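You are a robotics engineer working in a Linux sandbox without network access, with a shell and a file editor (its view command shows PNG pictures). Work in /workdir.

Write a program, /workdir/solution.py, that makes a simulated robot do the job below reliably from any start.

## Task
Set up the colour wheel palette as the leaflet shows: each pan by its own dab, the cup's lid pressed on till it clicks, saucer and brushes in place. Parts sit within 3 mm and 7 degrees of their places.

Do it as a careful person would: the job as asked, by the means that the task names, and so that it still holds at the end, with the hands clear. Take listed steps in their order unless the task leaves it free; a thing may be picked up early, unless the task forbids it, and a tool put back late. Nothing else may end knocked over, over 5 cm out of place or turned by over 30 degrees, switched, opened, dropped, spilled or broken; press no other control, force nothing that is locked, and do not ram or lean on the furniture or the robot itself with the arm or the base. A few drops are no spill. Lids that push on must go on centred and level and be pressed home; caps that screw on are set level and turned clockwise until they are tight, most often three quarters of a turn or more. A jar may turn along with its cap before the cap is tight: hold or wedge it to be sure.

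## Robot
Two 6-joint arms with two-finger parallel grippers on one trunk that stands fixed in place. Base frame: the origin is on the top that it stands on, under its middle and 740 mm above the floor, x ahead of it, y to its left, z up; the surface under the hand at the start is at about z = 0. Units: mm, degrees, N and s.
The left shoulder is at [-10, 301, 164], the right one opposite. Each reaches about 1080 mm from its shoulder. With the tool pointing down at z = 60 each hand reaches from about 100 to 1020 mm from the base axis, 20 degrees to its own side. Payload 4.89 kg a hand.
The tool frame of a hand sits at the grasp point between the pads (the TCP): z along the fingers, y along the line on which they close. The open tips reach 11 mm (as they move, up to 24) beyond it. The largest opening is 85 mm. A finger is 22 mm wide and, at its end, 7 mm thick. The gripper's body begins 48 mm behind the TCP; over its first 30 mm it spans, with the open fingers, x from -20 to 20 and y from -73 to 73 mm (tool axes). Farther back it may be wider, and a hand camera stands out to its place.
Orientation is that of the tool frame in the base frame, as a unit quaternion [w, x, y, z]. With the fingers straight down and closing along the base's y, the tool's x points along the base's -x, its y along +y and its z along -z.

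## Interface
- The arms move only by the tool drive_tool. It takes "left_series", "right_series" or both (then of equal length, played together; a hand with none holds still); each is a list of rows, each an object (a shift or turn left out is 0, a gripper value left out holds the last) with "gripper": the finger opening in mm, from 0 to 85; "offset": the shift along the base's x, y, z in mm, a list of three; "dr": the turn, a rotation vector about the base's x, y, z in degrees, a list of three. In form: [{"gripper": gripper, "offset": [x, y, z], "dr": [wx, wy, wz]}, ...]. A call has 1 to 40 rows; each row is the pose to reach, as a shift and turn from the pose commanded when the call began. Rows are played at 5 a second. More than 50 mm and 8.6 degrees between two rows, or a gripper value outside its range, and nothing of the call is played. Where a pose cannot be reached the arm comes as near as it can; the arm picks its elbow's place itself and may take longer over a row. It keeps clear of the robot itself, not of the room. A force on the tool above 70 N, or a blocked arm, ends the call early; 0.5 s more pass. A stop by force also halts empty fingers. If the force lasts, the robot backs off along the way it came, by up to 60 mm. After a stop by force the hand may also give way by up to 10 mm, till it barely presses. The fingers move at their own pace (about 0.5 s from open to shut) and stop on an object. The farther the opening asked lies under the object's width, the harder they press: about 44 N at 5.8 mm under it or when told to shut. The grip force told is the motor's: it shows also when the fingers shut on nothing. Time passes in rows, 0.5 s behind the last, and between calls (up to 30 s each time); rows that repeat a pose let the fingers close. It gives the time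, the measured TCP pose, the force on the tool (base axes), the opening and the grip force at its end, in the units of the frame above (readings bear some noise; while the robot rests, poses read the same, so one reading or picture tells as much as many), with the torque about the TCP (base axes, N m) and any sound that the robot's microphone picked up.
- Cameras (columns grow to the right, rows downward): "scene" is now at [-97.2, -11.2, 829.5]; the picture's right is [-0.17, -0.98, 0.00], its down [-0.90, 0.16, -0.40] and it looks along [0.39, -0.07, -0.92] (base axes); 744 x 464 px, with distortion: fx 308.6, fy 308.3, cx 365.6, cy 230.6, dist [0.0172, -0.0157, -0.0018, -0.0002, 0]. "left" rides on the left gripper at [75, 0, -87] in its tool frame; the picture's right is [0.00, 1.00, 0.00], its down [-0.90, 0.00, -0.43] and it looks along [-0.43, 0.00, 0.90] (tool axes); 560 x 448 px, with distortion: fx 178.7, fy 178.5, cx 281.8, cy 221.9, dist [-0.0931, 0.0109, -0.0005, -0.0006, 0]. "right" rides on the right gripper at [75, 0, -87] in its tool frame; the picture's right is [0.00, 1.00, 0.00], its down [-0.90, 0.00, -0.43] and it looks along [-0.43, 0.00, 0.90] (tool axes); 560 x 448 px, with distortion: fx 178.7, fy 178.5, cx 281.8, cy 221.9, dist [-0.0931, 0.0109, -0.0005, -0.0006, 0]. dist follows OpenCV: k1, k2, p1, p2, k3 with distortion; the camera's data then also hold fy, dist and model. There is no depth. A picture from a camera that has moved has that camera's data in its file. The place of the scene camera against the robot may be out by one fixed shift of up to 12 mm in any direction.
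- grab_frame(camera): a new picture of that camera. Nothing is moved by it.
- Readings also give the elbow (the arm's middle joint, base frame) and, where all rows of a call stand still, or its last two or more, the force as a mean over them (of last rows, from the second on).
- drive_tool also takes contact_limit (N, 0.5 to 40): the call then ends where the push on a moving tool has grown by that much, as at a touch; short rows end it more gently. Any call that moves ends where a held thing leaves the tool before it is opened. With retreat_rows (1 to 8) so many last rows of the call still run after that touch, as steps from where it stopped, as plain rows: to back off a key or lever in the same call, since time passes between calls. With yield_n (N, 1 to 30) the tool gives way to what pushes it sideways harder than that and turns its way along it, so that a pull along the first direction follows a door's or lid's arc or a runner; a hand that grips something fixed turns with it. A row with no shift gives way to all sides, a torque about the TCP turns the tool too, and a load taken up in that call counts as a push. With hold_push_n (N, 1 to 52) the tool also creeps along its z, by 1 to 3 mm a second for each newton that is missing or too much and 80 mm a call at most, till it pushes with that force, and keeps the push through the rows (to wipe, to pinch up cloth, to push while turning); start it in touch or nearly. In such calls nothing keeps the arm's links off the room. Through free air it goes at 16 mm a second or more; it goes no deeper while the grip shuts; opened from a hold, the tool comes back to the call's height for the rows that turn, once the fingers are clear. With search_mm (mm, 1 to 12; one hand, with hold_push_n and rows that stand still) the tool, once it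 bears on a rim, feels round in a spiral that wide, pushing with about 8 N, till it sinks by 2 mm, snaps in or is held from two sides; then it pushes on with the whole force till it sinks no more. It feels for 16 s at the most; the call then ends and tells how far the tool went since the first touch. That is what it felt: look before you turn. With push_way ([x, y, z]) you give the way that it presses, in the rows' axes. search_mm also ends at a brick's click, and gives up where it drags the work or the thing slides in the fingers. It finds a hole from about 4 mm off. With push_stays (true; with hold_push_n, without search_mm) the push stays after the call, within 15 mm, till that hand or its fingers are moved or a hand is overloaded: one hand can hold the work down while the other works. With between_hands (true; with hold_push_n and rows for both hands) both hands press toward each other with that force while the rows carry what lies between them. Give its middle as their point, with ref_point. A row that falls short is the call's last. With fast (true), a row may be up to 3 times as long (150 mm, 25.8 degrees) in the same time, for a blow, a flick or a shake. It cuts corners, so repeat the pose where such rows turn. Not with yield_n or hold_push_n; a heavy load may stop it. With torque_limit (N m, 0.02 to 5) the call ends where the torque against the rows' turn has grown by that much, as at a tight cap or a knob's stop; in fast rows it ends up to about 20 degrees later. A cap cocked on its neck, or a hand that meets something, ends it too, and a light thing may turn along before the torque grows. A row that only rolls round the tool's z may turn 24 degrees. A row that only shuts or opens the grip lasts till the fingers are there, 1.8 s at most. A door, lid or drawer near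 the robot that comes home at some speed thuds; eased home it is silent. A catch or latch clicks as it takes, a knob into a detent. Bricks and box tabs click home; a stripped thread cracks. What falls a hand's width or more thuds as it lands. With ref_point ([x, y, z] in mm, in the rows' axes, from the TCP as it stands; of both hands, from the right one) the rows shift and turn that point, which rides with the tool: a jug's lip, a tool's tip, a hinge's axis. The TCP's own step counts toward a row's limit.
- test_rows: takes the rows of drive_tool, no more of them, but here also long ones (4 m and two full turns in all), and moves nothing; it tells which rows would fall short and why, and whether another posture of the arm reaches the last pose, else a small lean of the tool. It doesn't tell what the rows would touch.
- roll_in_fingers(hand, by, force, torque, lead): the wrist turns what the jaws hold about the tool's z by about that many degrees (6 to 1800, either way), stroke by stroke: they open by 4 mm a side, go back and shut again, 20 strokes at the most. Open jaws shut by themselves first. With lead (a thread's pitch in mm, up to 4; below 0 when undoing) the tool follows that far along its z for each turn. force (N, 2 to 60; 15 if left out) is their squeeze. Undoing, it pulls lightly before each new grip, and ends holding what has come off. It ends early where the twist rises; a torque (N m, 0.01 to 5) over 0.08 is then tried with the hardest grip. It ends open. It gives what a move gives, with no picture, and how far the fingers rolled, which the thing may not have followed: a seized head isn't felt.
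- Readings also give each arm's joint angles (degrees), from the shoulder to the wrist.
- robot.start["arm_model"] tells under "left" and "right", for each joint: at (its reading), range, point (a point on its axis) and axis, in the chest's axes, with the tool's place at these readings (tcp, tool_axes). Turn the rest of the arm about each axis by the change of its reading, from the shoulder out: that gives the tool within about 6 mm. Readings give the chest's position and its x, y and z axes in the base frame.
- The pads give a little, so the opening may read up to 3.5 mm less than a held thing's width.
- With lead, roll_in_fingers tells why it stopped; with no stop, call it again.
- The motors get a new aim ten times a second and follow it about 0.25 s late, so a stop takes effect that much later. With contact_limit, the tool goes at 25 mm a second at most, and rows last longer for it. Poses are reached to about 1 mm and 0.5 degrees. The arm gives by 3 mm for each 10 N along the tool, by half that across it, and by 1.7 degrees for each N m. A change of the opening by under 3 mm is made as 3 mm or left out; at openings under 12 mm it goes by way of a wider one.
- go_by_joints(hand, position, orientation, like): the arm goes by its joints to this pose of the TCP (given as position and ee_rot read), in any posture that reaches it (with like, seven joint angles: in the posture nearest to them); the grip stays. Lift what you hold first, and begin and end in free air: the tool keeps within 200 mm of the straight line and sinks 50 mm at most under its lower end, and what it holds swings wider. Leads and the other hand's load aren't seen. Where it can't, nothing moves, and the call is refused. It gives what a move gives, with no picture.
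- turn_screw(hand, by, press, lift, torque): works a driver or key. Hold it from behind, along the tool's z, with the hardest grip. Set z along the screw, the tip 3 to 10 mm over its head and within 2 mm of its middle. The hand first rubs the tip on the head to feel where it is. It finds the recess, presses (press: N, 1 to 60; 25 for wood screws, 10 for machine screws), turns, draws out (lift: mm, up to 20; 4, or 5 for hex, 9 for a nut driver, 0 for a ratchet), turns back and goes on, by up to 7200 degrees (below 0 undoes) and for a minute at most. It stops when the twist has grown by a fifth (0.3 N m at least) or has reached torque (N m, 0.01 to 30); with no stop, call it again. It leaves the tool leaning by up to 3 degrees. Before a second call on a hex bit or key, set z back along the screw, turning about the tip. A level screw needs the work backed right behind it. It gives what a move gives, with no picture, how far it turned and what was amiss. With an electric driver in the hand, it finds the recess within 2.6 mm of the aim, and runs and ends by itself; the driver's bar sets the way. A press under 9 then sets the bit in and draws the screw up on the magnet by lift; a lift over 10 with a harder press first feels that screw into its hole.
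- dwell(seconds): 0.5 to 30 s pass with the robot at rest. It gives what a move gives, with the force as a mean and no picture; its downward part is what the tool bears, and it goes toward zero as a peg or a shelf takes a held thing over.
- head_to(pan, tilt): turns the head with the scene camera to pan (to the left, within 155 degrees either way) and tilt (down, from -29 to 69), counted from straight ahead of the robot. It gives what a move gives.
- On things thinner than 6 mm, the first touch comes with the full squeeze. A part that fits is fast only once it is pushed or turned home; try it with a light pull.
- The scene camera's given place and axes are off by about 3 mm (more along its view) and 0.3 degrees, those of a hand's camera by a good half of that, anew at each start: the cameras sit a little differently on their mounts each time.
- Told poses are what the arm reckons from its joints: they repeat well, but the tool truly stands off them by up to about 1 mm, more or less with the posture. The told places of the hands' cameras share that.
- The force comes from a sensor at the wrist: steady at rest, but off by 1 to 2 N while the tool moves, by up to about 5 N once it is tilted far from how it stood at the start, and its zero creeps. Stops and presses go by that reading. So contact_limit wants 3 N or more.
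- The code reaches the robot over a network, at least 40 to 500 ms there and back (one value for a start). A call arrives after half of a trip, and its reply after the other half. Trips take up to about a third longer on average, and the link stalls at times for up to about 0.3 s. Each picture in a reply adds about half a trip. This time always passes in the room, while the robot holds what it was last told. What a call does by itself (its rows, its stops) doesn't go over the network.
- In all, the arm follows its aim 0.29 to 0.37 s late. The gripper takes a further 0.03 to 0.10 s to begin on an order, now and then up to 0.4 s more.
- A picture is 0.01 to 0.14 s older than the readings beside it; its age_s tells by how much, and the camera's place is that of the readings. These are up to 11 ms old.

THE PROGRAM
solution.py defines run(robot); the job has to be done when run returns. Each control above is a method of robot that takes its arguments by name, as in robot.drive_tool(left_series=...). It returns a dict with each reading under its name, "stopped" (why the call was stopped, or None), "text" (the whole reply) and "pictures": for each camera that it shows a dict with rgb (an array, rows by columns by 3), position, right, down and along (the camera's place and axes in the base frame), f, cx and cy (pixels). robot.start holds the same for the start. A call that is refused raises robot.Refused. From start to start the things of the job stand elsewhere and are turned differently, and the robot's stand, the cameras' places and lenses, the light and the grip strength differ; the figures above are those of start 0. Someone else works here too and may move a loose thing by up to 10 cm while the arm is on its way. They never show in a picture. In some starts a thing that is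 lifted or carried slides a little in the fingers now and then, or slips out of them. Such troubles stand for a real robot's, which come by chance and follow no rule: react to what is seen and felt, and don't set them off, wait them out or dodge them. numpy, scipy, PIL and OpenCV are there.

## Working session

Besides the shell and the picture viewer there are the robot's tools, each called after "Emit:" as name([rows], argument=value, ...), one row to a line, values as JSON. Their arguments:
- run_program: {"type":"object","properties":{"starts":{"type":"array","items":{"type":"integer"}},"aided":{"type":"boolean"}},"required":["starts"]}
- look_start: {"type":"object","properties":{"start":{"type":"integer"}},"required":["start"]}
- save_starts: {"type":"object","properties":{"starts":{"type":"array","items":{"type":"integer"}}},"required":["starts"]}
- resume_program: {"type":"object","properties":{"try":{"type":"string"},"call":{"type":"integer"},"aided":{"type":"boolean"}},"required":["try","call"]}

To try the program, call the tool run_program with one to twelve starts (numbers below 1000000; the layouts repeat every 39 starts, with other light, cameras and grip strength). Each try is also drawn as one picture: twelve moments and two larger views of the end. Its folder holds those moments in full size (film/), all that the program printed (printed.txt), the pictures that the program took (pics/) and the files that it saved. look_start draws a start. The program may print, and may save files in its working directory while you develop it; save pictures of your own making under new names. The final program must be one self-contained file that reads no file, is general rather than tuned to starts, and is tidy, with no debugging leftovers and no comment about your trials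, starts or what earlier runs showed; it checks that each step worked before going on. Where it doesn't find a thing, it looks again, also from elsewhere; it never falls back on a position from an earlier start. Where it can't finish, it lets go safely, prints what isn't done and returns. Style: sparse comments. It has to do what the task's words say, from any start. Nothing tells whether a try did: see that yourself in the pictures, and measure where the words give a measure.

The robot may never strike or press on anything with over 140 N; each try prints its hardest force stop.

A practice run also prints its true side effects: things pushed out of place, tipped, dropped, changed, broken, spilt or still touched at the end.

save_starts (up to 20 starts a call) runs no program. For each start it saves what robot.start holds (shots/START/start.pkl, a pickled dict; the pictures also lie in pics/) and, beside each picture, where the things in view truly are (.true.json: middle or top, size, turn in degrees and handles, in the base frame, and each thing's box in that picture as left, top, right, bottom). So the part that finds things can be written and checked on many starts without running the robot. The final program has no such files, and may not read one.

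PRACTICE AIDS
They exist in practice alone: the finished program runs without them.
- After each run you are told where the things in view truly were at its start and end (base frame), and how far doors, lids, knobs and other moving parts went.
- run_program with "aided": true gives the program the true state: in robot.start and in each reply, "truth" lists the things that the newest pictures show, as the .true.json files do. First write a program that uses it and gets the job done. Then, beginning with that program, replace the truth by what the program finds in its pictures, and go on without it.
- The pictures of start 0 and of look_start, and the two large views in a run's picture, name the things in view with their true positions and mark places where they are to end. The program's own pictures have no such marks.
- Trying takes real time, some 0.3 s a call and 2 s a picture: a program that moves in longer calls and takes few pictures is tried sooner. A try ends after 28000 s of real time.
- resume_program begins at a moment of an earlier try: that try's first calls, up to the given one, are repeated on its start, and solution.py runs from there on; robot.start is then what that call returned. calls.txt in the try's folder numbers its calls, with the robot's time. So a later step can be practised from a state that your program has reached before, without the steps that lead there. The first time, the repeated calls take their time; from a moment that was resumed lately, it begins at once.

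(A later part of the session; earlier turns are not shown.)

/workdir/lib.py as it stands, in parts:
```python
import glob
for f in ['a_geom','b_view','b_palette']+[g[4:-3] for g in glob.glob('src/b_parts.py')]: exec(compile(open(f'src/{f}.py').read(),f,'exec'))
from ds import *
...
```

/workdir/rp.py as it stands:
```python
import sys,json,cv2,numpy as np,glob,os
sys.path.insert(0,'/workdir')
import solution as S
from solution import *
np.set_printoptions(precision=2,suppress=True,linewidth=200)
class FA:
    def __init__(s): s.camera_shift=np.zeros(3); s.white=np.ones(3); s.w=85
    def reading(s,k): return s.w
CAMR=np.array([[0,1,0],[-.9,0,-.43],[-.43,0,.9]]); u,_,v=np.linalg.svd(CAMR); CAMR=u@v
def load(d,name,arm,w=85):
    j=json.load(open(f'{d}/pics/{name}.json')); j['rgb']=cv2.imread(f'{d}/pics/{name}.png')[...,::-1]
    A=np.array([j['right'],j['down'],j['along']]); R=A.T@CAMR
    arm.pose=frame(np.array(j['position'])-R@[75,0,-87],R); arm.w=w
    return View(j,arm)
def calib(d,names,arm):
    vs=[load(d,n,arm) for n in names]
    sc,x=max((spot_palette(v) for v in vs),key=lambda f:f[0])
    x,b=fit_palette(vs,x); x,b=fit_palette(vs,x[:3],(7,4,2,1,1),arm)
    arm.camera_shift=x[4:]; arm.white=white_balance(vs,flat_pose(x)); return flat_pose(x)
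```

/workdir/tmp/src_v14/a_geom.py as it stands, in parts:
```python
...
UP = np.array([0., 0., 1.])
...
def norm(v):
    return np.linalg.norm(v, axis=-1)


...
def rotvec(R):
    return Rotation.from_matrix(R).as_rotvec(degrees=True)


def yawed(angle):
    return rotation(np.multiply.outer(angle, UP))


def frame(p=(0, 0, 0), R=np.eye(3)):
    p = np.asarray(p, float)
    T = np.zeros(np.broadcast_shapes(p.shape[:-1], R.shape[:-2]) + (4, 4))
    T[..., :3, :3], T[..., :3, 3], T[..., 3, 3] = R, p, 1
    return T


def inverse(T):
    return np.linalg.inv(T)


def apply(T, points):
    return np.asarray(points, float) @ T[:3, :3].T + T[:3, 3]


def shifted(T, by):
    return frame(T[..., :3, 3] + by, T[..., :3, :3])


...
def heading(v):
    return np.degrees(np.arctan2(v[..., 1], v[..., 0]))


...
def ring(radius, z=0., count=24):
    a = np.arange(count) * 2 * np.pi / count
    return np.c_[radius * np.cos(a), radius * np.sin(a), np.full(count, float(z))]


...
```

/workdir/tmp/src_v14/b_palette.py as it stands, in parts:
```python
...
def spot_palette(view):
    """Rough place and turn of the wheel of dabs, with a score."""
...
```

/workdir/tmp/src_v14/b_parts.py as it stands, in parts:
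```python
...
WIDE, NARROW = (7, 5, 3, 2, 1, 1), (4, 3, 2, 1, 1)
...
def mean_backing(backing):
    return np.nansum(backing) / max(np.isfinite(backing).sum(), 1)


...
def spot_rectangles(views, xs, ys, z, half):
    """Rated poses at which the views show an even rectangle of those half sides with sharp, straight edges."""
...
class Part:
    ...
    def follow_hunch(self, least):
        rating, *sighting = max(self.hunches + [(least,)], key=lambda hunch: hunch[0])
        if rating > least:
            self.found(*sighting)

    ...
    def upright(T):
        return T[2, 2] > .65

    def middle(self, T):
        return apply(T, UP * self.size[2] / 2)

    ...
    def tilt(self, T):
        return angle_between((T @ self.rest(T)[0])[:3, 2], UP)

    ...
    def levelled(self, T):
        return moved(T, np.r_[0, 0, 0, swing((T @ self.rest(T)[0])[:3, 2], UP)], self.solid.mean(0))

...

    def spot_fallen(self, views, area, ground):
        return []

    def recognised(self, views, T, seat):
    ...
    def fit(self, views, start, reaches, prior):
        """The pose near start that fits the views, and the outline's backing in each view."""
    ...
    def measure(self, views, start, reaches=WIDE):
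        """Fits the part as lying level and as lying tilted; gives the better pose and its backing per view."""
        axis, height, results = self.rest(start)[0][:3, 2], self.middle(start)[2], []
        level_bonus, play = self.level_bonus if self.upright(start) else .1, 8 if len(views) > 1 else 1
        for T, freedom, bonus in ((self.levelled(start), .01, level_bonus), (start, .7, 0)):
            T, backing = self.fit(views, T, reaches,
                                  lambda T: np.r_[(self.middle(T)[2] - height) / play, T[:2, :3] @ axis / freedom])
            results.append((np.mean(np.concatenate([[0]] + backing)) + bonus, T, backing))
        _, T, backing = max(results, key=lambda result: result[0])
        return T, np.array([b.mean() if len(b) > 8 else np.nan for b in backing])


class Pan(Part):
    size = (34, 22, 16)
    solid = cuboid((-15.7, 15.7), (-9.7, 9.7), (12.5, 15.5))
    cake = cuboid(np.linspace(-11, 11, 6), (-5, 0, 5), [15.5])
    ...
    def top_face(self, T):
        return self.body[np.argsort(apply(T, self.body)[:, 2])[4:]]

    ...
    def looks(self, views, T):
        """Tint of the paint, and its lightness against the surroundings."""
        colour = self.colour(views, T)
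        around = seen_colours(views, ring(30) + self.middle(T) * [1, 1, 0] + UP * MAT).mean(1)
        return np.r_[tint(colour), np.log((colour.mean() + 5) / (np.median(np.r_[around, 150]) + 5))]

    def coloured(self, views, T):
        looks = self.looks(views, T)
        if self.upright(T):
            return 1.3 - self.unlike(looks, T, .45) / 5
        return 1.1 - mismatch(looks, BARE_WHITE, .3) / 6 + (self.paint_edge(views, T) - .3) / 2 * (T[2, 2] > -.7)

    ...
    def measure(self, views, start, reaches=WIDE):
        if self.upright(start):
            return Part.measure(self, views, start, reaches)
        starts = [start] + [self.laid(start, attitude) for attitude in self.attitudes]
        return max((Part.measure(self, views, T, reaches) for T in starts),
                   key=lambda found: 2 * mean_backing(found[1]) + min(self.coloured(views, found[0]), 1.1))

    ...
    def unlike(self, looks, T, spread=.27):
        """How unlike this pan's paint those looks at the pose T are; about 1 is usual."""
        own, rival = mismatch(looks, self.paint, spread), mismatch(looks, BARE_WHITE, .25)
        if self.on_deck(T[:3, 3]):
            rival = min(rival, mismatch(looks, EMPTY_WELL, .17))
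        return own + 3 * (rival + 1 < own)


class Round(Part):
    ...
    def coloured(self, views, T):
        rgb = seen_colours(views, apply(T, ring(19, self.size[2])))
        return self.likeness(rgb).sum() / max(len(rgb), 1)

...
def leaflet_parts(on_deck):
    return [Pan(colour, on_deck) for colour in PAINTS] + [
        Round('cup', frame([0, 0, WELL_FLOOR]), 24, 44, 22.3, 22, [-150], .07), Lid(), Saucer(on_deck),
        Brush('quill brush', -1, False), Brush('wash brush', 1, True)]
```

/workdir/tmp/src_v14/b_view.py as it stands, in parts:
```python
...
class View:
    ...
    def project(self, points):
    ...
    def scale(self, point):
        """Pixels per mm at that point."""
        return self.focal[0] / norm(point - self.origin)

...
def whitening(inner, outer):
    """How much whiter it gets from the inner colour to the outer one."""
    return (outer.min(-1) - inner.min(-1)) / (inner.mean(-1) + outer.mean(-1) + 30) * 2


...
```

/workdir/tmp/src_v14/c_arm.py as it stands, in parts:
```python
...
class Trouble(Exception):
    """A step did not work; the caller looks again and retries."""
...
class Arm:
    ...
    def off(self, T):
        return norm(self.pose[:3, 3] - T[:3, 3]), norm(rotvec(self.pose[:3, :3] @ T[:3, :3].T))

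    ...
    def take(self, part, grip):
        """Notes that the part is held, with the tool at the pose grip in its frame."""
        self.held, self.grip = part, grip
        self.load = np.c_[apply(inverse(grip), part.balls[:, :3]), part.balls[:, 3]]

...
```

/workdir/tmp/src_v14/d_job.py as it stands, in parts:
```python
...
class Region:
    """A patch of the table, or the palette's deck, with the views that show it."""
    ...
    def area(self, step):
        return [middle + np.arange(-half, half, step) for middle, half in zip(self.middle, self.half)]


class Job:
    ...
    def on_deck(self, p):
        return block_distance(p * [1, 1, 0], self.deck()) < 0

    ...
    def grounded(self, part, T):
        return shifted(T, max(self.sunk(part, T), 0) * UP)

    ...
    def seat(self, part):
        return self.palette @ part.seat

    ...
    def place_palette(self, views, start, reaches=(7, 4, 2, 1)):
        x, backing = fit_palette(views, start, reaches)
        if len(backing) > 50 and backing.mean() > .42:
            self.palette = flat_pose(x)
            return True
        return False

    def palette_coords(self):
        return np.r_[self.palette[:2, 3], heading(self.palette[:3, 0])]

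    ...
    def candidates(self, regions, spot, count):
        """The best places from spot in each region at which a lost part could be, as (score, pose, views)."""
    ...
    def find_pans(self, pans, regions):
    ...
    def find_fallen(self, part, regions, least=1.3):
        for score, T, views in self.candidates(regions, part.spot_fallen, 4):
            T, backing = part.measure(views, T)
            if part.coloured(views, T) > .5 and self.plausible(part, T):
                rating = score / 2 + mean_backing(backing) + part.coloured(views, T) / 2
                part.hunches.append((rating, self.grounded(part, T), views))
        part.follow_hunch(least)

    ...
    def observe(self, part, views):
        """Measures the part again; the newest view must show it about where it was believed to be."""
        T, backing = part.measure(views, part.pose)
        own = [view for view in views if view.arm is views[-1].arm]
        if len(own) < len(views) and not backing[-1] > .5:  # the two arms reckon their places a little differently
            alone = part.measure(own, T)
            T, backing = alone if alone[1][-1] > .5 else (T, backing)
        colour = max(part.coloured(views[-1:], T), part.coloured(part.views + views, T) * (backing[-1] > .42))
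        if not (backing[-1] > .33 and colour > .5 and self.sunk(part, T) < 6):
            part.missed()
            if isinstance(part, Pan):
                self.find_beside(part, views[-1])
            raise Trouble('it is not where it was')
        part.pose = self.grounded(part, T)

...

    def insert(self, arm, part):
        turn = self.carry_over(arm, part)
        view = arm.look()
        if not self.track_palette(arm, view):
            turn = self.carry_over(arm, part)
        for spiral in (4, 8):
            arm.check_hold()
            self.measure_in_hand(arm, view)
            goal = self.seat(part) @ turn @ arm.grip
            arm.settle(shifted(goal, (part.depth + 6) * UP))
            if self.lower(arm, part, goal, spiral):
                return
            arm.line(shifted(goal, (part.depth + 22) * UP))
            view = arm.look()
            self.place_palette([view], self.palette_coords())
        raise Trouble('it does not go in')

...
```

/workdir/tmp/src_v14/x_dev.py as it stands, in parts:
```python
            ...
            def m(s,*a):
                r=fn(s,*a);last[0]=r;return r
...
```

View /workdir/tmp/m1.png

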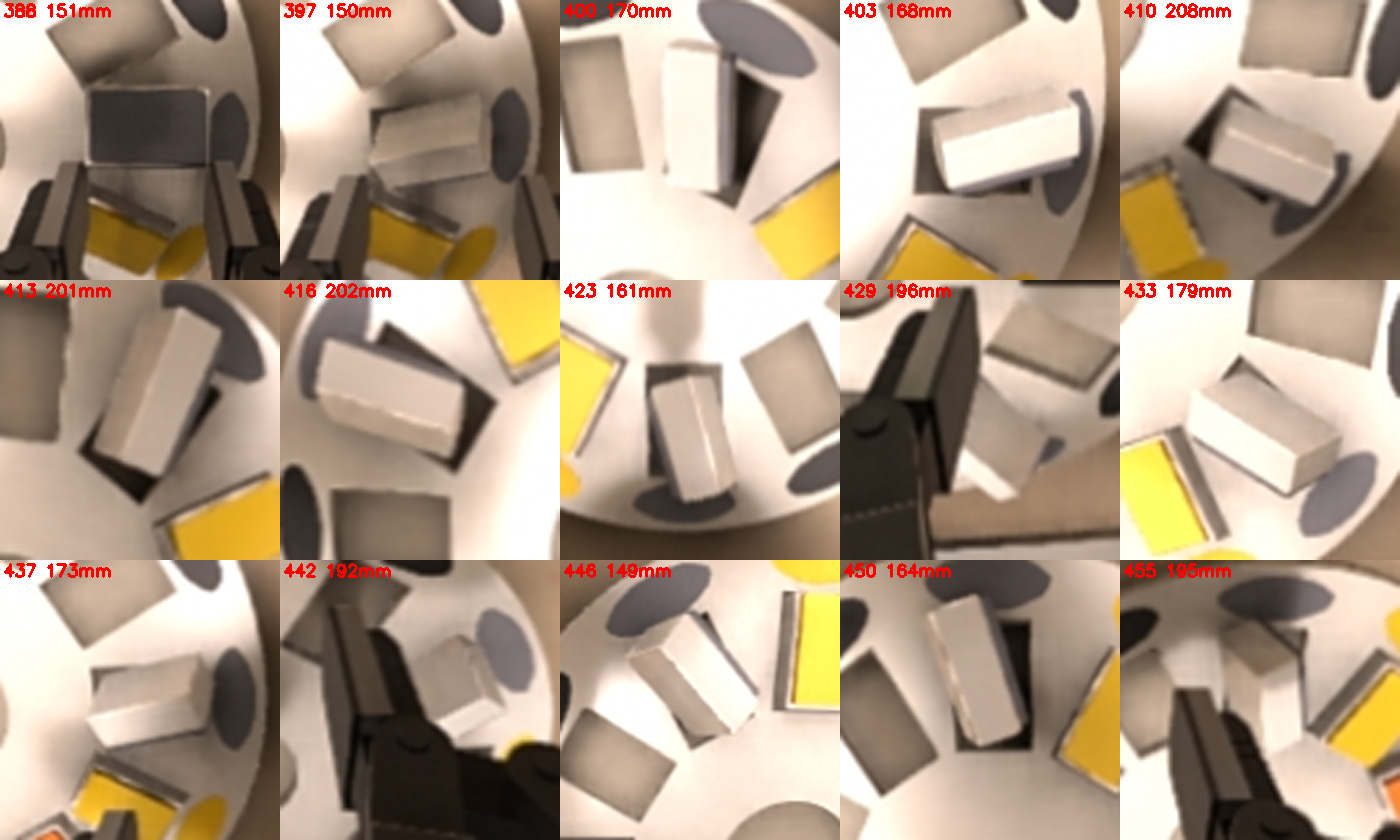

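View /workdir/tmp/m2.png

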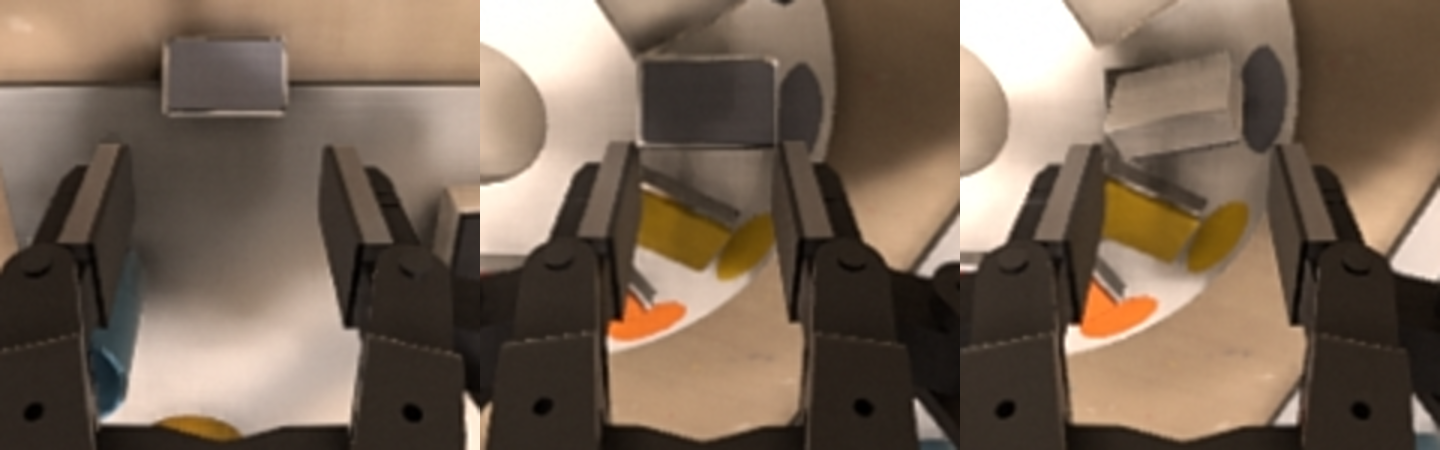

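```bash
cd /workdir && cat > t_g1.py <<'E'
from rp import *
import warnings; warnings.simplefilter('ignore')
def setup(d):
    fs=sorted([os.path.basename(f)[:-4] for f in glob.glob(d+'/pics/*.png')],key=lambda f:int(f.split('_')[0]))[3:]
    def tool(f):
        j=json.load(open(f'{d}/pics/{f}.json'));R=np.array([j['right'],j['down'],j['along']]).T@CAMR;return frame(np.array(j['position'])-R@[75,0,-87],R)
    A={}
    for h in ('left','right'):
        A[h]=FA(); pal=calib(d,[f for f in fs[:14] if h in f and abs(tool(f)[2,3]-125)<2][:3],A[h])
    j=Job.__new__(Job); j.parts=leaflet_parts(j.on_deck); j.palette=pal; j.cup,j.lid=j.parts[12:14]; j.middle_y=pal[1,3]
    return j,A,fs,tool
if __name__=='__main__':
    d='runs/076_start50718'; j,A,fs,tool=setup(d); L=A['left']; p=j.parts[9]
    v=load(d,'388_left',L,33); j.place_palette([v],j.palette_coords()); T0=shifted(j.seat(p),28*UP); t=v.tool
    print(t, (p.middle(T0)-t[:3,3])@t[:3,:3])
    for dx in (0,6,12,18,-6,-12):
        start=shifted(T0,dx*t[:3,0])
        def prior(T):
            shift=(p.middle(T)-p.middle(start))@t[:3,:3]
            return np.r_[shift/[4,.5,.7],rotvec(T[:3,:3]@start[:3,:3].T)@t[:3,:3]/[.5,2,.5]]
        T,b=p.fit([v],start,NARROW,prior)
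        print(dx,(p.middle(T)-p.middle(T0))@t[:3,:3],round(p.tilt(T),1),len(b[0]),b[0].mean().round(2),round(p.coloured([v],T),2))
    for n,w in (('374',85),('379',46)):
        v=load(d,n+'_left',L,w); print(n,v.tool[:3,3],v.tool[:3,2],v.tool[:3,0])
    V=[load(d,n+'_left',L,w) for n,w in (('374',85),('379',46))]
    T,b=p.measure(V,frame([330,170,4],yawed(3)));print(p.middle(T),T[:3,2],b,(p.middle(T)-V[1].tool[:3,3])@V[1].tool[:3,:3])
E
python3 t_g1.py
```

```text
[[ -0.91  -0.42  -0.   238.93]
 [ -0.42   0.91  -0.    71.43]
 [  0.    -0.    -1.    66.75]
 [  0.     0.     0.     1.  ]] [ 0.34 -0.95 21.76]
0 [1.25 0.24 0.02] 0.4 50 0.31 0.04
6 [ 2.36  0.27 -0.1 ] 0.5 48 0.37 0.23
12 [10.22  0.08 -0.1 ] 0.2 56 0.27 0.25
18 [22.36 -0.11  0.21] 0.4 67 0.58 0.91
-6 [-8.76  0.03 -0.1 ] 0.2 50 0.12 -2.6
-12 [-13.03   0.4   -0.01] 0.1 54 0.31 -2.78
374 [324.75 265.09  91.17] [ 0. -0. -1.] [ 0.03 -1.    0.  ]
379 [327.6  183.03  63.26] [-0.01 -0.   -1.  ] [ 0.05 -1.    0.  ]
[328.88 170.18  11.85] [ 0.02 -0.56  0.83] [0.77 0.64] [12.81 -1.02 51.43]
```

```bash
cd /workdir && cat > t_g2.py <<'E'
from t_g1 import *
d='runs/076_start50718'; j,A,fs,tool=setup(d); L=A['left']; p=j.parts[9]
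j.arms=[]; print(fs[:12])
S0=[load(d,fs[0],L),load(d,fs[4],L)]
reg=[Region(S0,(315,j.middle_y+260),(255,300),False)]
j.find_pans(j.parts[:12],reg)
def sh(t,T,b=None): print(t,p.middle(T),T[:3,2],round(p.tilt(T)),b)
sh('survey',p.pose)
V=[load(d,n+'_left',L,w) for n,w in (('374',85),('379',46))]
T,b=p.measure(p.views+V[:1],p.pose); sh('obs1',T,b); T=j.grounded(p,T)
T2,b=p.measure(V,T); sh('obs2',T2,b)
for s in (T,T2):
  for st,fr in ((p.levelled(s),.01),(s,.7)):
    h=p.middle(s)[2]
    T3,b=p.fit(V,st,WIDE,lambda T:np.r_[(p.middle(T)[2]-h)/8,T[:2,2]/fr]); sh(f'  {fr}',T3,[x.mean().round(2) for x in b])
ims=[]
for v in S0+V:
    im=v.rgb[...,::-1].copy(); c=v.project(p.middle(T2)); k=8; h=int(40*v.scale(p.middle(T2)))
    t=cv2.resize(cv2.getRectSubPix(im,(2*h,2*h),tuple(map(float,c))),(350,350),interpolation=cv2.INTER_CUBIC).clip(0,255).astype(np.uint8)
    for TT,col in ((T,(0,0,255)),(T2,(0,255,0))):
        uv=(v.project(apply(TT,p.solid))-c)*350/(2*h)+175
        cv2.polylines(t,[cv2.convexHull(uv.astype(np.int32))],True,col,1)
    ims.append(t)
cv2.imwrite('tmp/m.png',np.hstack(ims))
E
python3 t_g2.py
```

```text
['008_left', '012_left', '015_left', '019_left', '024_left', '028_right', '031_right', '035_right', '038_right', '044_right', '048_right', '054_right']
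survey [328.17 169.    11.23] [ 0.04 -0.55  0.84] 33 None
obs1 [328.89 170.37  13.61] [ 0.02 -0.55  0.83] 33 [0.61 0.83 0.77]
obs2 [328.85 170.16  11.9 ] [ 0.02 -0.56  0.83] 34 [0.77 0.64]
  0.01 [329.44 165.72  14.02] [-0. -0.  1.] 0 [np.float64(0.44), np.float64(0.67)]
  0.7 [328.85 170.16  11.9 ] [ 0.02 -0.56  0.83] 34 [np.float64(0.77), np.float64(0.64)]
  0.01 [329.43 165.72  14.05] [-0. -0.  1.] 0 [np.float64(0.44), np.float64(0.67)]
  0.7 [329.5  170.55  13.28] [-0.03 -0.59  0.8 ] 36 [np.float64(0.69), np.float64(0.49)]
```

View /workdir/tmp/m.png

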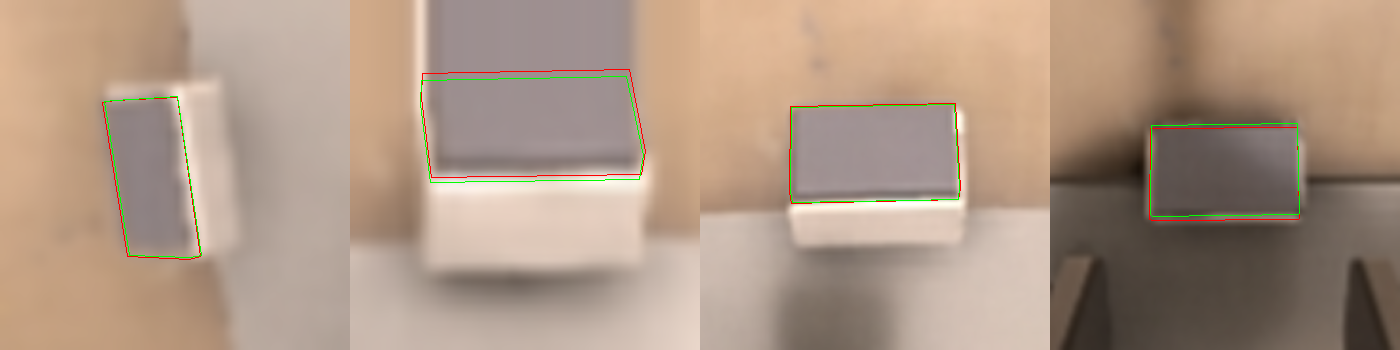

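```bash
cd /workdir && cat > t_g3.py <<'E'
from t_g1 import *
d='runs/076_start50718'; j,A,fs,tool=setup(d); L=A['left']; p=j.parts[9]
S0=[load(d,fs[0],L),load(d,fs[4],L)]
def sh(t,T,b=None): print(t,p.middle(T),round(p.tilt(T)),b)
def spot(views, area, ground):
    return [(score, shifted(T, -17 * UP)) for score, T in spot_rectangles(views, *area(1.25), ground + 17, (16, 10))]
for dy in (0,.3,.6,-.3):
    reg=[Region(S0,(315,j.middle_y+260+dy),(255,300),False)]
    for score,start,views in j.candidates(reg,spot,14):
        if norm(start[:2,3]-[329,175])<30:
            T,b=p.measure(views,start); lk=p.looks(views,T)
            sh(f'{dy} score {score:.2f} from {start[:2,3]} unlike {p.unlike(lk,T):.1f}',T,b)
V=[load(d,n+'_left',L,w) for n,w in (('374',85),('379',46))]
T=frame([327,185,10],yawed(2))
T,b=p.measure(S0+V[:1],T); sh('obs1',T,b); print(p.coloured(V[:1],T))
T2,b=p.measure(V,T); sh('obs2',T2,b);print(p.coloured(V[1:],T2))
import time
for W,s in ((S0+V[:1],T),(V,T2)):
  t=time.time()
  for st in ring(14,count=8):
    T3,b=p.measure(W,shifted(s,st)); sh(f'  {st[:2]} {p.coloured(W,T3):.2f}',T3,b)
  print(time.time()-t)
E
python3 t_g3.py
```

```text
0 score 0.47 from [327.5 166.2] unlike 0.9 [328.17 169.    10.89] 33 [0.78 0.85]
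0.3 score 0.47 from [327.5 166.5] unlike 0.9 [328.16 169.01  10.91] 33 [0.78 0.86]
0.6 score 0.48 from [328.75 180.55] unlike 1.2 [329.41 184.85  17.45] 33 [0.41 0.59]
-0.3 score 0.48 from [328.75 180.9 ] unlike 1.2 [328.71 184.75  19.55] 28 [0.31 0.62]
obs1 [328.02 186.18  22.32] 29 [0.39 0.52 0.39]
1.1249947367403867
obs2 [328.4  184.25  21.21] 0 [0.35 0.4 ]
0.9495117542781699
  [14.  0.] 1.17 [343.47 188.09  18.27] 43 [0.11 0.31 0.22]
  [9.9 9.9] 1.20 [339.45 194.12  27.58] 0 [0.06 0.18 0.24]
  [ 0. 14.] 1.21 [332.53 192.76   5.59] 0 [0.2  0.27 0.32]
  [-9.9  9.9] 1.21 [320.26 194.8   16.24] 36 [0.24 0.18 0.26]
  [-14.   0.] 1.20 [315.28 184.55  18.28] 0 [0.21 0.17 0.18]
  [-9.9 -9.9] 1.24 [324.88 173.27  30.46] 36 [0.24 0.24 0.21]
  [ -0. -14.] 1.15 [328.89 170.4   13.71] 33 [0.61 0.83 0.77]
  [ 9.9 -9.9] 1.25 [335.43 170.77  13.68] 34 [0.27 0.58 0.45]
0.7761385440826416
  [14.  0.] 1.08 [341.77 186.64  19.59] 0 [0.23 0.22]
  [9.9 9.9] 0.98 [339.86 193.94  21.75] 0 [0.24 0.13]
  [ 0. 14.] 1.00 [330.3  193.57  24.14] 0 [0.33 0.15]
  [-9.9  9.9] 1.07 [321.31 192.96  20.97] 0 [0.25 0.14]
  [-14.   0.] 1.17 [317.21 186.26  20.78] 19 [0.19 0.29]
  [-9.9 -9.9] 1.16 [322.51 171.17  25.05] 46 [0.18 0.18]
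  [ -0. -14.] 1.21 [329.39 165.65  14.06] 0 [0.43 0.66]
  [ 9.9 -9.9] 0.93 [332.51 171.93  25.13] 46 [0.22 0.27]
0.5903728008270264
```

```bash
cd /workdir && cat build.sh && python3 - <<'E'
import re
p='src/b_parts.py'; s=open(p).read()
old='''        return T, np.array([b.mean() if len(b) > 8 else np.nan for b in backing])

'''
new='''        return T, np.array([b.mean() if len(b) > 8 else np.nan for b in backing])

    def improved(self, views, T, backing):
        return T, backing

'''
assert s.count(old)==1; s=s.replace(old,new)
old='''    def spot_fallen(self, views, area, ground):
        found = []
'''
new='''    def improved(self, views, T, backing):
        """A weak fit may have caught one wall of the pan from the outside; tries again from all round."""
        if mean_backing(backing) > .52 or not self.upright(T):
            return T, backing
        steps = ring(14, count=8) @ yawed(heading(T[:3, 0])).T
        others = [self.measure(views, shifted(T, step)) for step in steps]
        better = [(pose, support) for pose, support in others if support[-1] > .5
                  and mean_backing(support) > mean_backing(backing) + .12 and self.coloured(views, pose) > .5]
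        return max(better + [(T, backing)], key=lambda found: mean_backing(found[1]))

    def spot_fallen(self, views, area, ground):
        found = []
'''
assert s.count(old)==1; s=s.replace(old,new); open(p,'w').write(s)
p='src/d_job.py'; s=open(p).read()
old='''            T, backing = alone if alone[1][-1] > .5 else (T, backing)
'''
new=old+'''        T, backing = part.improved(views, T, backing)
'''
assert s.count(old)==1; s=s.replace(old,new); open(p,'w').write(s)
E
./build.sh; cat > t_h1.py <<'E'
from t_g1 import *
from multiprocessing import Pool
import pickle
def one(d):
    out=[]
    try: j,A,fs,tool=setup(d)
    except Exception as e: return out
    calls=[l.split() for l in open(d+'/calls.txt')]; g=[k for k,c in enumerate(calls) if c[3]=='grab_frame']
    for f,k in zip(fs,g):
        nxt=[c[3] for c in calls[k+1:k+5]]; t=tool(f)
        if nxt!=['drive_tool']*4 or not 50<t[2,3]<80: continue
        arm=A[f.split('_')[1]]; v=load(d,f,arm,22)
        if norm((t-j.palette)[:2,3])>170: continue
        if not j.place_palette([v],j.palette_coords()):
            sc,x=spot_palette(v)
            if not(sc>.5 and j.place_palette([v],x)): continue
        tip=apply(t,[0,0,22]); p=min(j.parts[:12],key=lambda p:norm((p.middle(j.seat(p))-tip)[:2]))
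        T0=shifted(j.seat(p),28*UP); off=(p.middle(T0)-t[:3,3])@t[:3,:3]
        if abs(off[1])>3 or abs(off[0])>12: continue
        T0=shifted(T0,-off[1]*t[:3,1]); w=33 if abs(T0[:3,0]@t[:3,1])>.7 else 21; v=load(d,f,arm,w); r=[]
        for dx in (0,9,18,-9):
            start=shifted(T0,dx*t[:3,0])
            def prior(T):
                shift=(p.middle(T)-p.middle(start))@t[:3,:3]
                return np.r_[shift/[4,.5,.7],rotvec(T[:3,:3]@start[:3,:3].T)@t[:3,:3]/[.5,2,.5]]
            T,b=p.fit([v],start,NARROW if dx==0 else WIDE,prior)
            r.append(((p.middle(T)-p.middle(T0))@t[:3,0],len(b[0]),b[0].mean() if len(b[0]) else 0,p.coloured([v],T)))
        out.append((d,f,p.name,w,np.array(r)))
    return out
if __name__=='__main__':
    with Pool(os.cpu_count()) as P: R=sum(P.map(one,sorted(glob.glob('runs/07[256]_*'))),[])
    pickle.dump(R,open('tmp/inhand.pkl','wb'))
    b0=np.array([r[4][0,2] for r in R]); print(len(R),np.percentile(b0,[1,5,10,25,50,90]))
    for d,f,n,w,r in R:
        if r[0,2]<.47 or r[1:,2].max()>r[0,2]+.12: print(d[5:],f,n,w,' | '.join('%.1f n%d b%.2f c%.1f'%tuple(x) for x in r))
E
nproc; time python3 t_h1.py
```

```text
#!/bin/sh
cd /workdir/src; cat a_geom.py b_view.py b_palette.py b_parts.py c_arm.py d_job.py > ../solution.py
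[ "$1" = dev ] && cat x_dev.py >> ../solution.py
python3 -m py_compile ../solution.py
2
452 [0.22 0.47 0.56 0.66 0.75 0.86]
072_start42923 312_left green pan 33 1.3 n56 b0.46 c0.9 | 2.6 n58 b0.51 c0.9 | 17.4 n63 b0.20 c0.9 | -12.7 n60 b0.07 c-1.2
072_start42923 319_left green pan 33 -0.9 n62 b0.45 c0.9 | 13.4 n65 b0.37 c0.8 | 13.4 n65 b0.35 c0.8 | -2.1 n59 b0.39 c1.0
072_start46822 071_right red pan 33 -2.3 n55 b0.44 c1.1 | 16.2 n59 b0.36 c-2.6 | 17.8 n59 b0.31 c-2.6 | -2.2 n49 b0.46 c1.1
072_start46829 454_left teal pan 21 -3.4 n33 b0.40 c-1.6 | 6.1 n36 b0.40 c-1.6 | 24.2 n49 b0.46 c1.1 | -14.5 n33 b0.43 c-2.7
072_start46833 431_left grey pan 33 -1.7 n56 b0.47 c1.2 | 11.2 n57 b0.31 c0.2 | 17.7 n58 b0.46 c0.1 | -1.9 n55 b0.48 c1.2
072_start46838 366_left grey pan 33 -0.3 n46 b0.49 c1.2 | 1.6 n43 b0.55 c1.1 | 21.0 n62 b0.64 c0.1 | -8.8 n52 b0.29 c1.2
075_start46829 098_right red pan 21 1.2 n44 b0.16 c-2.6 | 7.8 n44 b0.19 c1.1 | 19.0 n60 b0.51 c1.1 | -9.1 n46 b0.35 c-2.6
075_start50703 200_right blue pan 33 -0.8 n49 b0.20 c-1.9 | 8.0 n48 b0.24 c0.2 | 23.2 n57 b0.48 c1.1 | -16.1 n50 b0.21 c-1.9
075_start50711 245_left pink pan 33 -0.4 n47 b0.43 c1.1 | 2.3 n42 b0.14 c1.1 | 18.8 n61 b0.40 c-0.5 | -1.0 n46 b0.38 c1.1
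075_start50720 363_left grey pan 33 -0.4 n52 b0.36 c1.0 | 9.4 n45 b0.36 c0.9 | 18.4 n59 b0.47 c0.1 | -6.6 n48 b0.24 c1.1
075_start50720 457_left brown pan 33 1.1 n48 b0.25 c-1.0 | 4.3 n49 b0.21 c-0.8 | 20.1 n56 b0.42 c1.2 | -6.0 n54 b0.23 c-1.0
075_start50733 368_left grey pan 33 -0.7 n51 b0.38 c1.2 | 1.8 n47 b0.55 c1.2 | 19.0 n63 b0.43 c0.0 | -1.4 n47 b0.43 c1.2
076_start50701 223_right blue pan 21 -0.5 n47 b0.07 c-2.2 | 17.2 n58 b0.46 c1.1 | 17.3 n58 b0.46 c1.1 | -12.9 n47 b0.26 c-2.4
076_start50701 513_left brown pan 33 0.4 n52 b0.27 c0.5 | 4.6 n50 b0.28 c0.5 | 21.6 n56 b0.55 c0.9 | -12.4 n53 b0.16 c-0.6
076_start50702 146_right yellow pan 33 -1.3 n56 b0.63 c1.1 | 5.7 n49 b0.20 c0.9 | 21.8 n63 b0.42 c-1.8 | -0.7 n45 b0.76 c1.1
076_start50702 372_left grey pan 33 -0.9 n57 b0.41 c0.9 | 8.5 n49 b0.48 c1.1 | 19.6 n66 b0.47 c0.0 | -1.8 n45 b0.53 c0.8
076_start50705 182_right orange pan 33 -1.9 n50 b0.21 c-2.1 | 15.3 n56 b0.22 c1.2 | 15.8 n56 b0.20 c1.2 | -3.2 n50 b0.14 c-2.1
076_start50718 388_left grey pan 33 1.5 n51 b0.32 c0.1 | 1.6 n50 b0.33 c0.1 | 22.3 n69 b0.60 c1.0 | -13.2 n53 b0.32 c-2.8
076_start50718 518_left grey pan 33 0.1 n62 b0.16 c-0.0 | 2.5 n55 b0.37 c0.0 | 17.7 n58 b0.34 c0.7 | -11.7 n60 b0.29 c0.6
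076_start50718 586_left grey pan 33 2.7 n53 b0.22 c0.1 | 9.3 n60 b0.22 c1.1 | 16.0 n64 b0.25 c1.0 | -12.8 n53 b0.21 c-2.6
076_start50722 447_left grey pan 33 -0.7 n52 b0.37 c0.6 | 8.9 n46 b0.42 c0.9 | 18.0 n65 b0.29 c-0.0 | -11.1 n54 b0.26 c-3.0
076_start50726 409_left grey pan 33 0.5 n51 b0.56 c0.9 | 2.5 n44 b0.70 c0.8 | 17.4 n59 b0.39 c0.8 | -6.9 n48 b0.28 c1.0
076_start50726 462_right brown pan 21 1.3 n59 b0.54 c1.1 | 1.8 n60 b0.67 c1.0 | 21.2 n69 b0.39 c0.9 | -13.3 n56 b0.34 c0.6
076_start50728 223_left pink pan 33 -0.3 n51 b0.65 c0.9 | 1.5 n41 b0.38 c0.9 | 19.2 n66 b0.60 c-0.7 | -0.8 n44 b0.78 c0.9
076_start50731 391_left grey pan 33 -1.1 n47 b0.42 c0.9 | 7.0 n44 b0.16 c0.9 | 19.0 n63 b0.36 c0.0 | -1.9 n51 b0.49 c0.9
076_start50735 256_right beige pan 21 1.1 n49 b0.44 c0.9 | 8.8 n51 b0.33 c0.9 | 12.7 n49 b0.42 c1.0 | -6.3 n49 b0.32 c0.9
076_start50735 264_right beige pan 21 -0.2 n45 b0.44 c0.9 | 12.0 n49 b0.42 c1.0 | 12.4 n54 b0.33 c1.0 | -0.6 n45 b0.41 c0.9
real	0m52.559s
user	1m30.503s
sys	0m0.707s
```

```bash
cd /workdir && python3 - <<'E'
import cv2,numpy as np,glob
L=[('072_start46829','454_left'),('075_start46829','098_right'),('075_start50703','200_right'),('075_start50720','457_left'),('076_start50701','223_right'),('076_start50701','513_left'),('076_start50705','182_right'),('076_start50718','388_left'),('072_start46838','366_left'),('076_start50735','256_right')]
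rows=[]
for k in (0,5):
  for nxt in (0,1):
    r=[]
    for d,f in L[k:k+5]:
        fs=sorted(glob.glob(f'runs/{d}/pics/*.png'),key=lambda f:int(f.split('/')[-1].split('_')[0])); i=fs.index(f'runs/{d}/pics/{f}.png')
        im=cv2.resize(cv2.imread(fs[i+nxt])[195:335,212:352],(270,270),interpolation=cv2.INTER_CUBIC)
        cv2.putText(im,d[-5:]+' '+fs[i+nxt].split('/')[-1][:5],(3,16),0,.55,(0,0,255),2); r.append(im)
    rows.append(np.hstack(r))
cv2.imwrite('tmp/m.png',np.vstack(rows))
E
```

```text
(no output)
```

View /workdir/tmp/m.png

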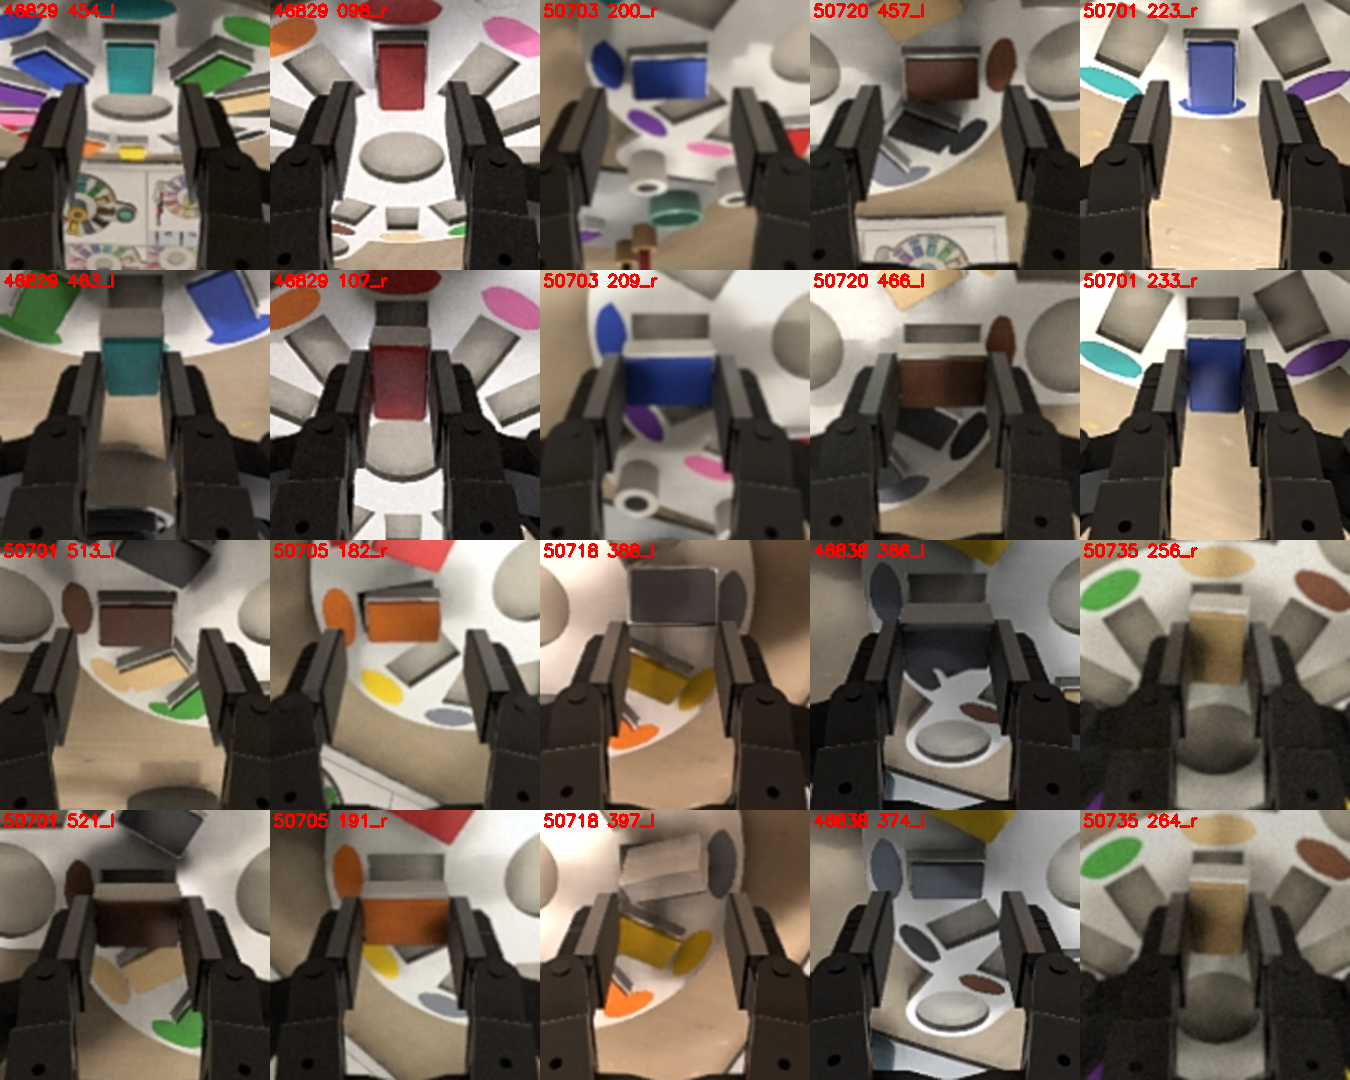

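```bash
cd /workdir && python3 - <<'E'
p='src/d_job.py'; s=open(p).read()
a=s.index("        def prior(T):\n            shift = (part.middle(T) - part.middle(start)) @ tool[:3, :3]")
b=s.index("    def insert(self, arm, part):")
new='''        def fit(guess, reaches):
            def prior(T):
                shift = (part.middle(T) - part.middle(guess)) @ tool[:3, :3]
                return np.r_[shift / play, rotvec(T[:3, :3] @ guess[:3, :3].T) @ tool[:3, :3] / swivel]

            T, (backing,) = part.fit([view], guess, reaches, prior)
            return backing.mean() if len(backing) > 8 else 0, T

        fits = [fit(start, reaches)]
        if isinstance(part, Pan) and fits[0][0] <= .45:
            slid = [fit(shifted(start, slide * tool[:3, 0]), WIDE) for slide in (-18, -9, 9, 18)]
            fits += [(backing, T) for backing, T in slid if backing > .52 and part.coloured([view], T) > .5]
        backing, T = max(fits, key=lambda found: found[0])
        if backing > .45:
            arm.take(part, inverse(T) @ tool)
            if isinstance(part, Pan) and norm(part.middle(T) - part.middle(start)) > 12:
                raise Trouble('it hangs at the very edge of the fingers')

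'''
s=s[:a]+new+s[b:]; open(p,'w').write(s)
E
./build.sh; cat > t_g4.py <<'E'
from t_g1 import *
d='runs/076_start50718'; j,A,fs,tool=setup(d); L=A['left']; p=j.parts[9]
mode=sys.argv[1]
if mode=='u':
    old=Pan.slope
    Pan.slope=lambda s,views,T: (lambda i,o: abs(whitening(i,o))) if not s.upright(T) and s.on_deck(T[:3,3]) else old(s,views,T)
def sh(t,T,b=None,V=None): print(t,p.middle(T),T[:3,2],round(p.tilt(T)),b,V and round(p.coloured(V,T),2))
def draw(V,T,ims):
  for v in V:
    im=v.rgb[...,::-1].copy(); m=np.array([232,66,22.]); c=v.project(m); h=int(36*v.scale(m))
    t=cv2.resize(cv2.getRectSubPix(im,(2*h,2*h),tuple(map(float,c))),(200,200),interpolation=cv2.INTER_CUBIC).clip(0,255).astype(np.uint8)
    for P,col in ((p.body,(0,200,0)),(p.top_face(T),(0,0,255))):
        uv=(v.project(apply(T,P))-c)*200/(2*h)+100
        cv2.polylines(t,[cv2.convexHull(uv.astype(np.int32))],True,col,1)
    ims.append(t)
rows=[]
for names,more in ((('410','413','416'),('423','433','437','446')),(('483','486','489'),('450','459','462','437'))):
    V=[load(d,n+'_left',L,85) for n in names]; j.place_palette(V,j.palette_coords())
    for q in j.parts[:9]: q.found(j.seat(q),[]); q.done=True
    reg=[Region(V,j.palette[:2,3],(175,175),True)]
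    p.lost=True; p.hunches=[]; j.find_pans([p],reg); print('find_pans lost',p.lost)
    for score,T,views in j.candidates(reg,p.spot_fallen,4):
        T2,b=p.measure(views,T); sh(f' cand {score:.2f} {p.middle(T)} rating {score/2+mean_backing(b)+p.coloured(V,T2)/2:.2f}',T2,b,V)
    p.lost=True; j.find_fallen(p,reg); print('lost',p.lost)
    if p.lost: p.follow_hunch(0)
    ims=[]; draw(V,p.pose,ims)
    for n in more:
        v=load(d,n+'_left',L,45); T,b=p.measure(V+[v],p.pose); sh(n,T,b,[v]); draw([v],T,ims)
    rows.append(np.hstack(ims))
cv2.imwrite(f'tmp/m_{mode}.png',np.vstack(rows))
E
python3 t_g4.py s; python3 t_g4.py u; python3 -c "
import cv2,numpy as np;cv2.imwrite('tmp/m.png',np.vstack([cv2.imread('tmp/m_s.png'),cv2.imread('tmp/m_u.png')]))"
```

```text
find_pans lost False
 cand 0.80 [237.86  73.59  23.  ] rating 1.64 [239.24  71.2   29.38] [ 0.77  0.63 -0.  ] 0 [0.64 0.7  0.66] 1.14
 cand 0.63 [233.83  73.55  20.  ] rating 1.54 [239.22  71.23  29.31] [ 0.77  0.63 -0.  ] 0 [0.62 0.7  0.66] 1.14
 cand 0.60 [242.01 -69.58  29.  ] rating 1.04 [241.38 -74.02  16.09] [0. 0. 1.] 0 [0.18 0.19 0.22] 1.08
 cand 0.55 [198.58  29.32  29.  ] rating 1.01 [194.58  28.24  16.5 ] [-0. -0.  1.] 0 [0.19 0.17 0.27] 1.04
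lost False
423 [238.78  71.83  28.3 ] [0.77 0.64 0.  ] 0 [0.66 0.7  0.65 0.72] 1.2
433 [235.66  73.15  22.96] [ 0.72  0.67 -0.18] 17 [0.57 0.71 0.67 0.63] 0.5
437 [235.67  73.32  24.2 ] [ 0.71  0.69 -0.16] 19 [0.6  0.75 0.69 0.66] 0.99
446 [235.41  73.29  23.39] [ 0.71  0.69 -0.17] 19 [0.52 0.64 0.74 0.65] 0.79
find_pans lost False
 cand 0.81 [237.84  73.65  23.  ] rating 1.69 [235.36  76.    23.52] [ 0.77  0.64 -0.  ] 0 [0.61 0.71 0.64] 1.26
 cand 0.63 [233.8   73.62  20.  ] rating 1.60 [235.34  76.03  23.43] [ 0.77  0.64 -0.  ] 0 [0.61 0.71 0.64] 1.26
 cand 0.63 [197.3   29.39  29.  ] rating 1.04 [193.59  28.76  14.45] [-0.  0.  1.] 0 [0.19 0.21 0.22] 1.04
 cand 0.60 [241.99 -69.51  29.  ] rating 1.08 [242.89 -73.6   24.45] [-0.54  0.44  0.72] 44 [0.22 0.26 0.26] 1.06
lost False
450 [236.41  73.22  24.69] [ 0.73  0.67 -0.13] 15 [0.69 0.8  0.68 0.69] 1.28
459 [238.33  73.27  24.48] [ 0.77  0.64 -0.  ] 0 [0.64 0.7  0.63 0.32] 1.16
462 [235.53  72.94  23.68] [ 0.7   0.68 -0.2 ] 18 [0.65 0.75 0.72 0.82] 1.1
437 [237.96  73.86  23.3 ] [ 0.78  0.63 -0.  ] 0 [0.63 0.7  0.61 0.46] 1.0
find_pans lost False
 cand 0.80 [237.86  73.59  23.  ] rating 1.62 [239.22  71.19  29.33] [ 0.77  0.63 -0.  ] 0 [0.61 0.69 0.65] 1.13
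 cand 0.63 [233.83  73.55  20.  ] rating 1.53 [239.21  71.21  29.3 ] [ 0.77  0.63 -0.  ] 0 [0.6  0.7  0.65] 1.13
 cand 0.60 [242.01 -69.58  29.  ] rating 1.04 [241.38 -74.02  16.09] [0. 0. 1.] 0 [0.18 0.19 0.22] 1.08
 cand 0.55 [198.58  29.32  29.  ] rating 1.01 [194.58  28.24  16.5 ] [-0. -0.  1.] 0 [0.19 0.17 0.27] 1.04
lost False
423 [238.79  71.8   28.31] [ 0.77  0.64 -0.  ] 0 [0.64 0.69 0.65 0.68] 1.2
433 [238.54  72.5   26.25] [0.77 0.63 0.  ] 0 [0.63 0.7  0.63 0.38] 0.51
437 [235.61  73.25  24.16] [ 0.71  0.69 -0.16] 19 [0.59 0.74 0.7  0.67] 0.99
446 [238.5   72.52  26.24] [0.77 0.64 0.  ] 0 [0.64 0.68 0.63 0.34] 0.69
find_pans lost False
 cand 0.81 [237.84  73.65  23.  ] rating 1.68 [235.3   76.11  23.27] [ 0.77  0.64 -0.  ] 0 [0.59 0.71 0.64] 1.26
 cand 0.63 [233.8   73.62  20.  ] rating 1.59 [235.31  76.08  23.36] [ 0.77  0.64 -0.  ] 0 [0.58 0.71 0.64] 1.26
 cand 0.63 [197.3   29.39  29.  ] rating 1.06 [191.58  32.32  11.17] [ 0.  0. -1.] 0 [0.24 0.21 0.28] 1.0
 cand 0.60 [241.99 -69.51  29.  ] rating 1.08 [242.89 -73.6   24.45] [-0.54  0.44  0.72] 44 [0.22 0.26 0.26] 1.06
lost False
450 [234.88  77.16  20.47] [ 0.77  0.64 -0.  ] 0 [0.61 0.71 0.62 0.52] 1.28
459 [235.72  73.17  23.46] [ 0.72  0.67 -0.18] 17 [0.67 0.78 0.67 0.68] 1.26
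462 [235.39  72.84  23.56] [ 0.7   0.68 -0.21] 19 [0.62 0.73 0.72 0.81] 1.1
437 [237.94  73.87  23.3 ] [ 0.78  0.63 -0.  ] 0 [0.58 0.7  0.6  0.47] 0.99
```

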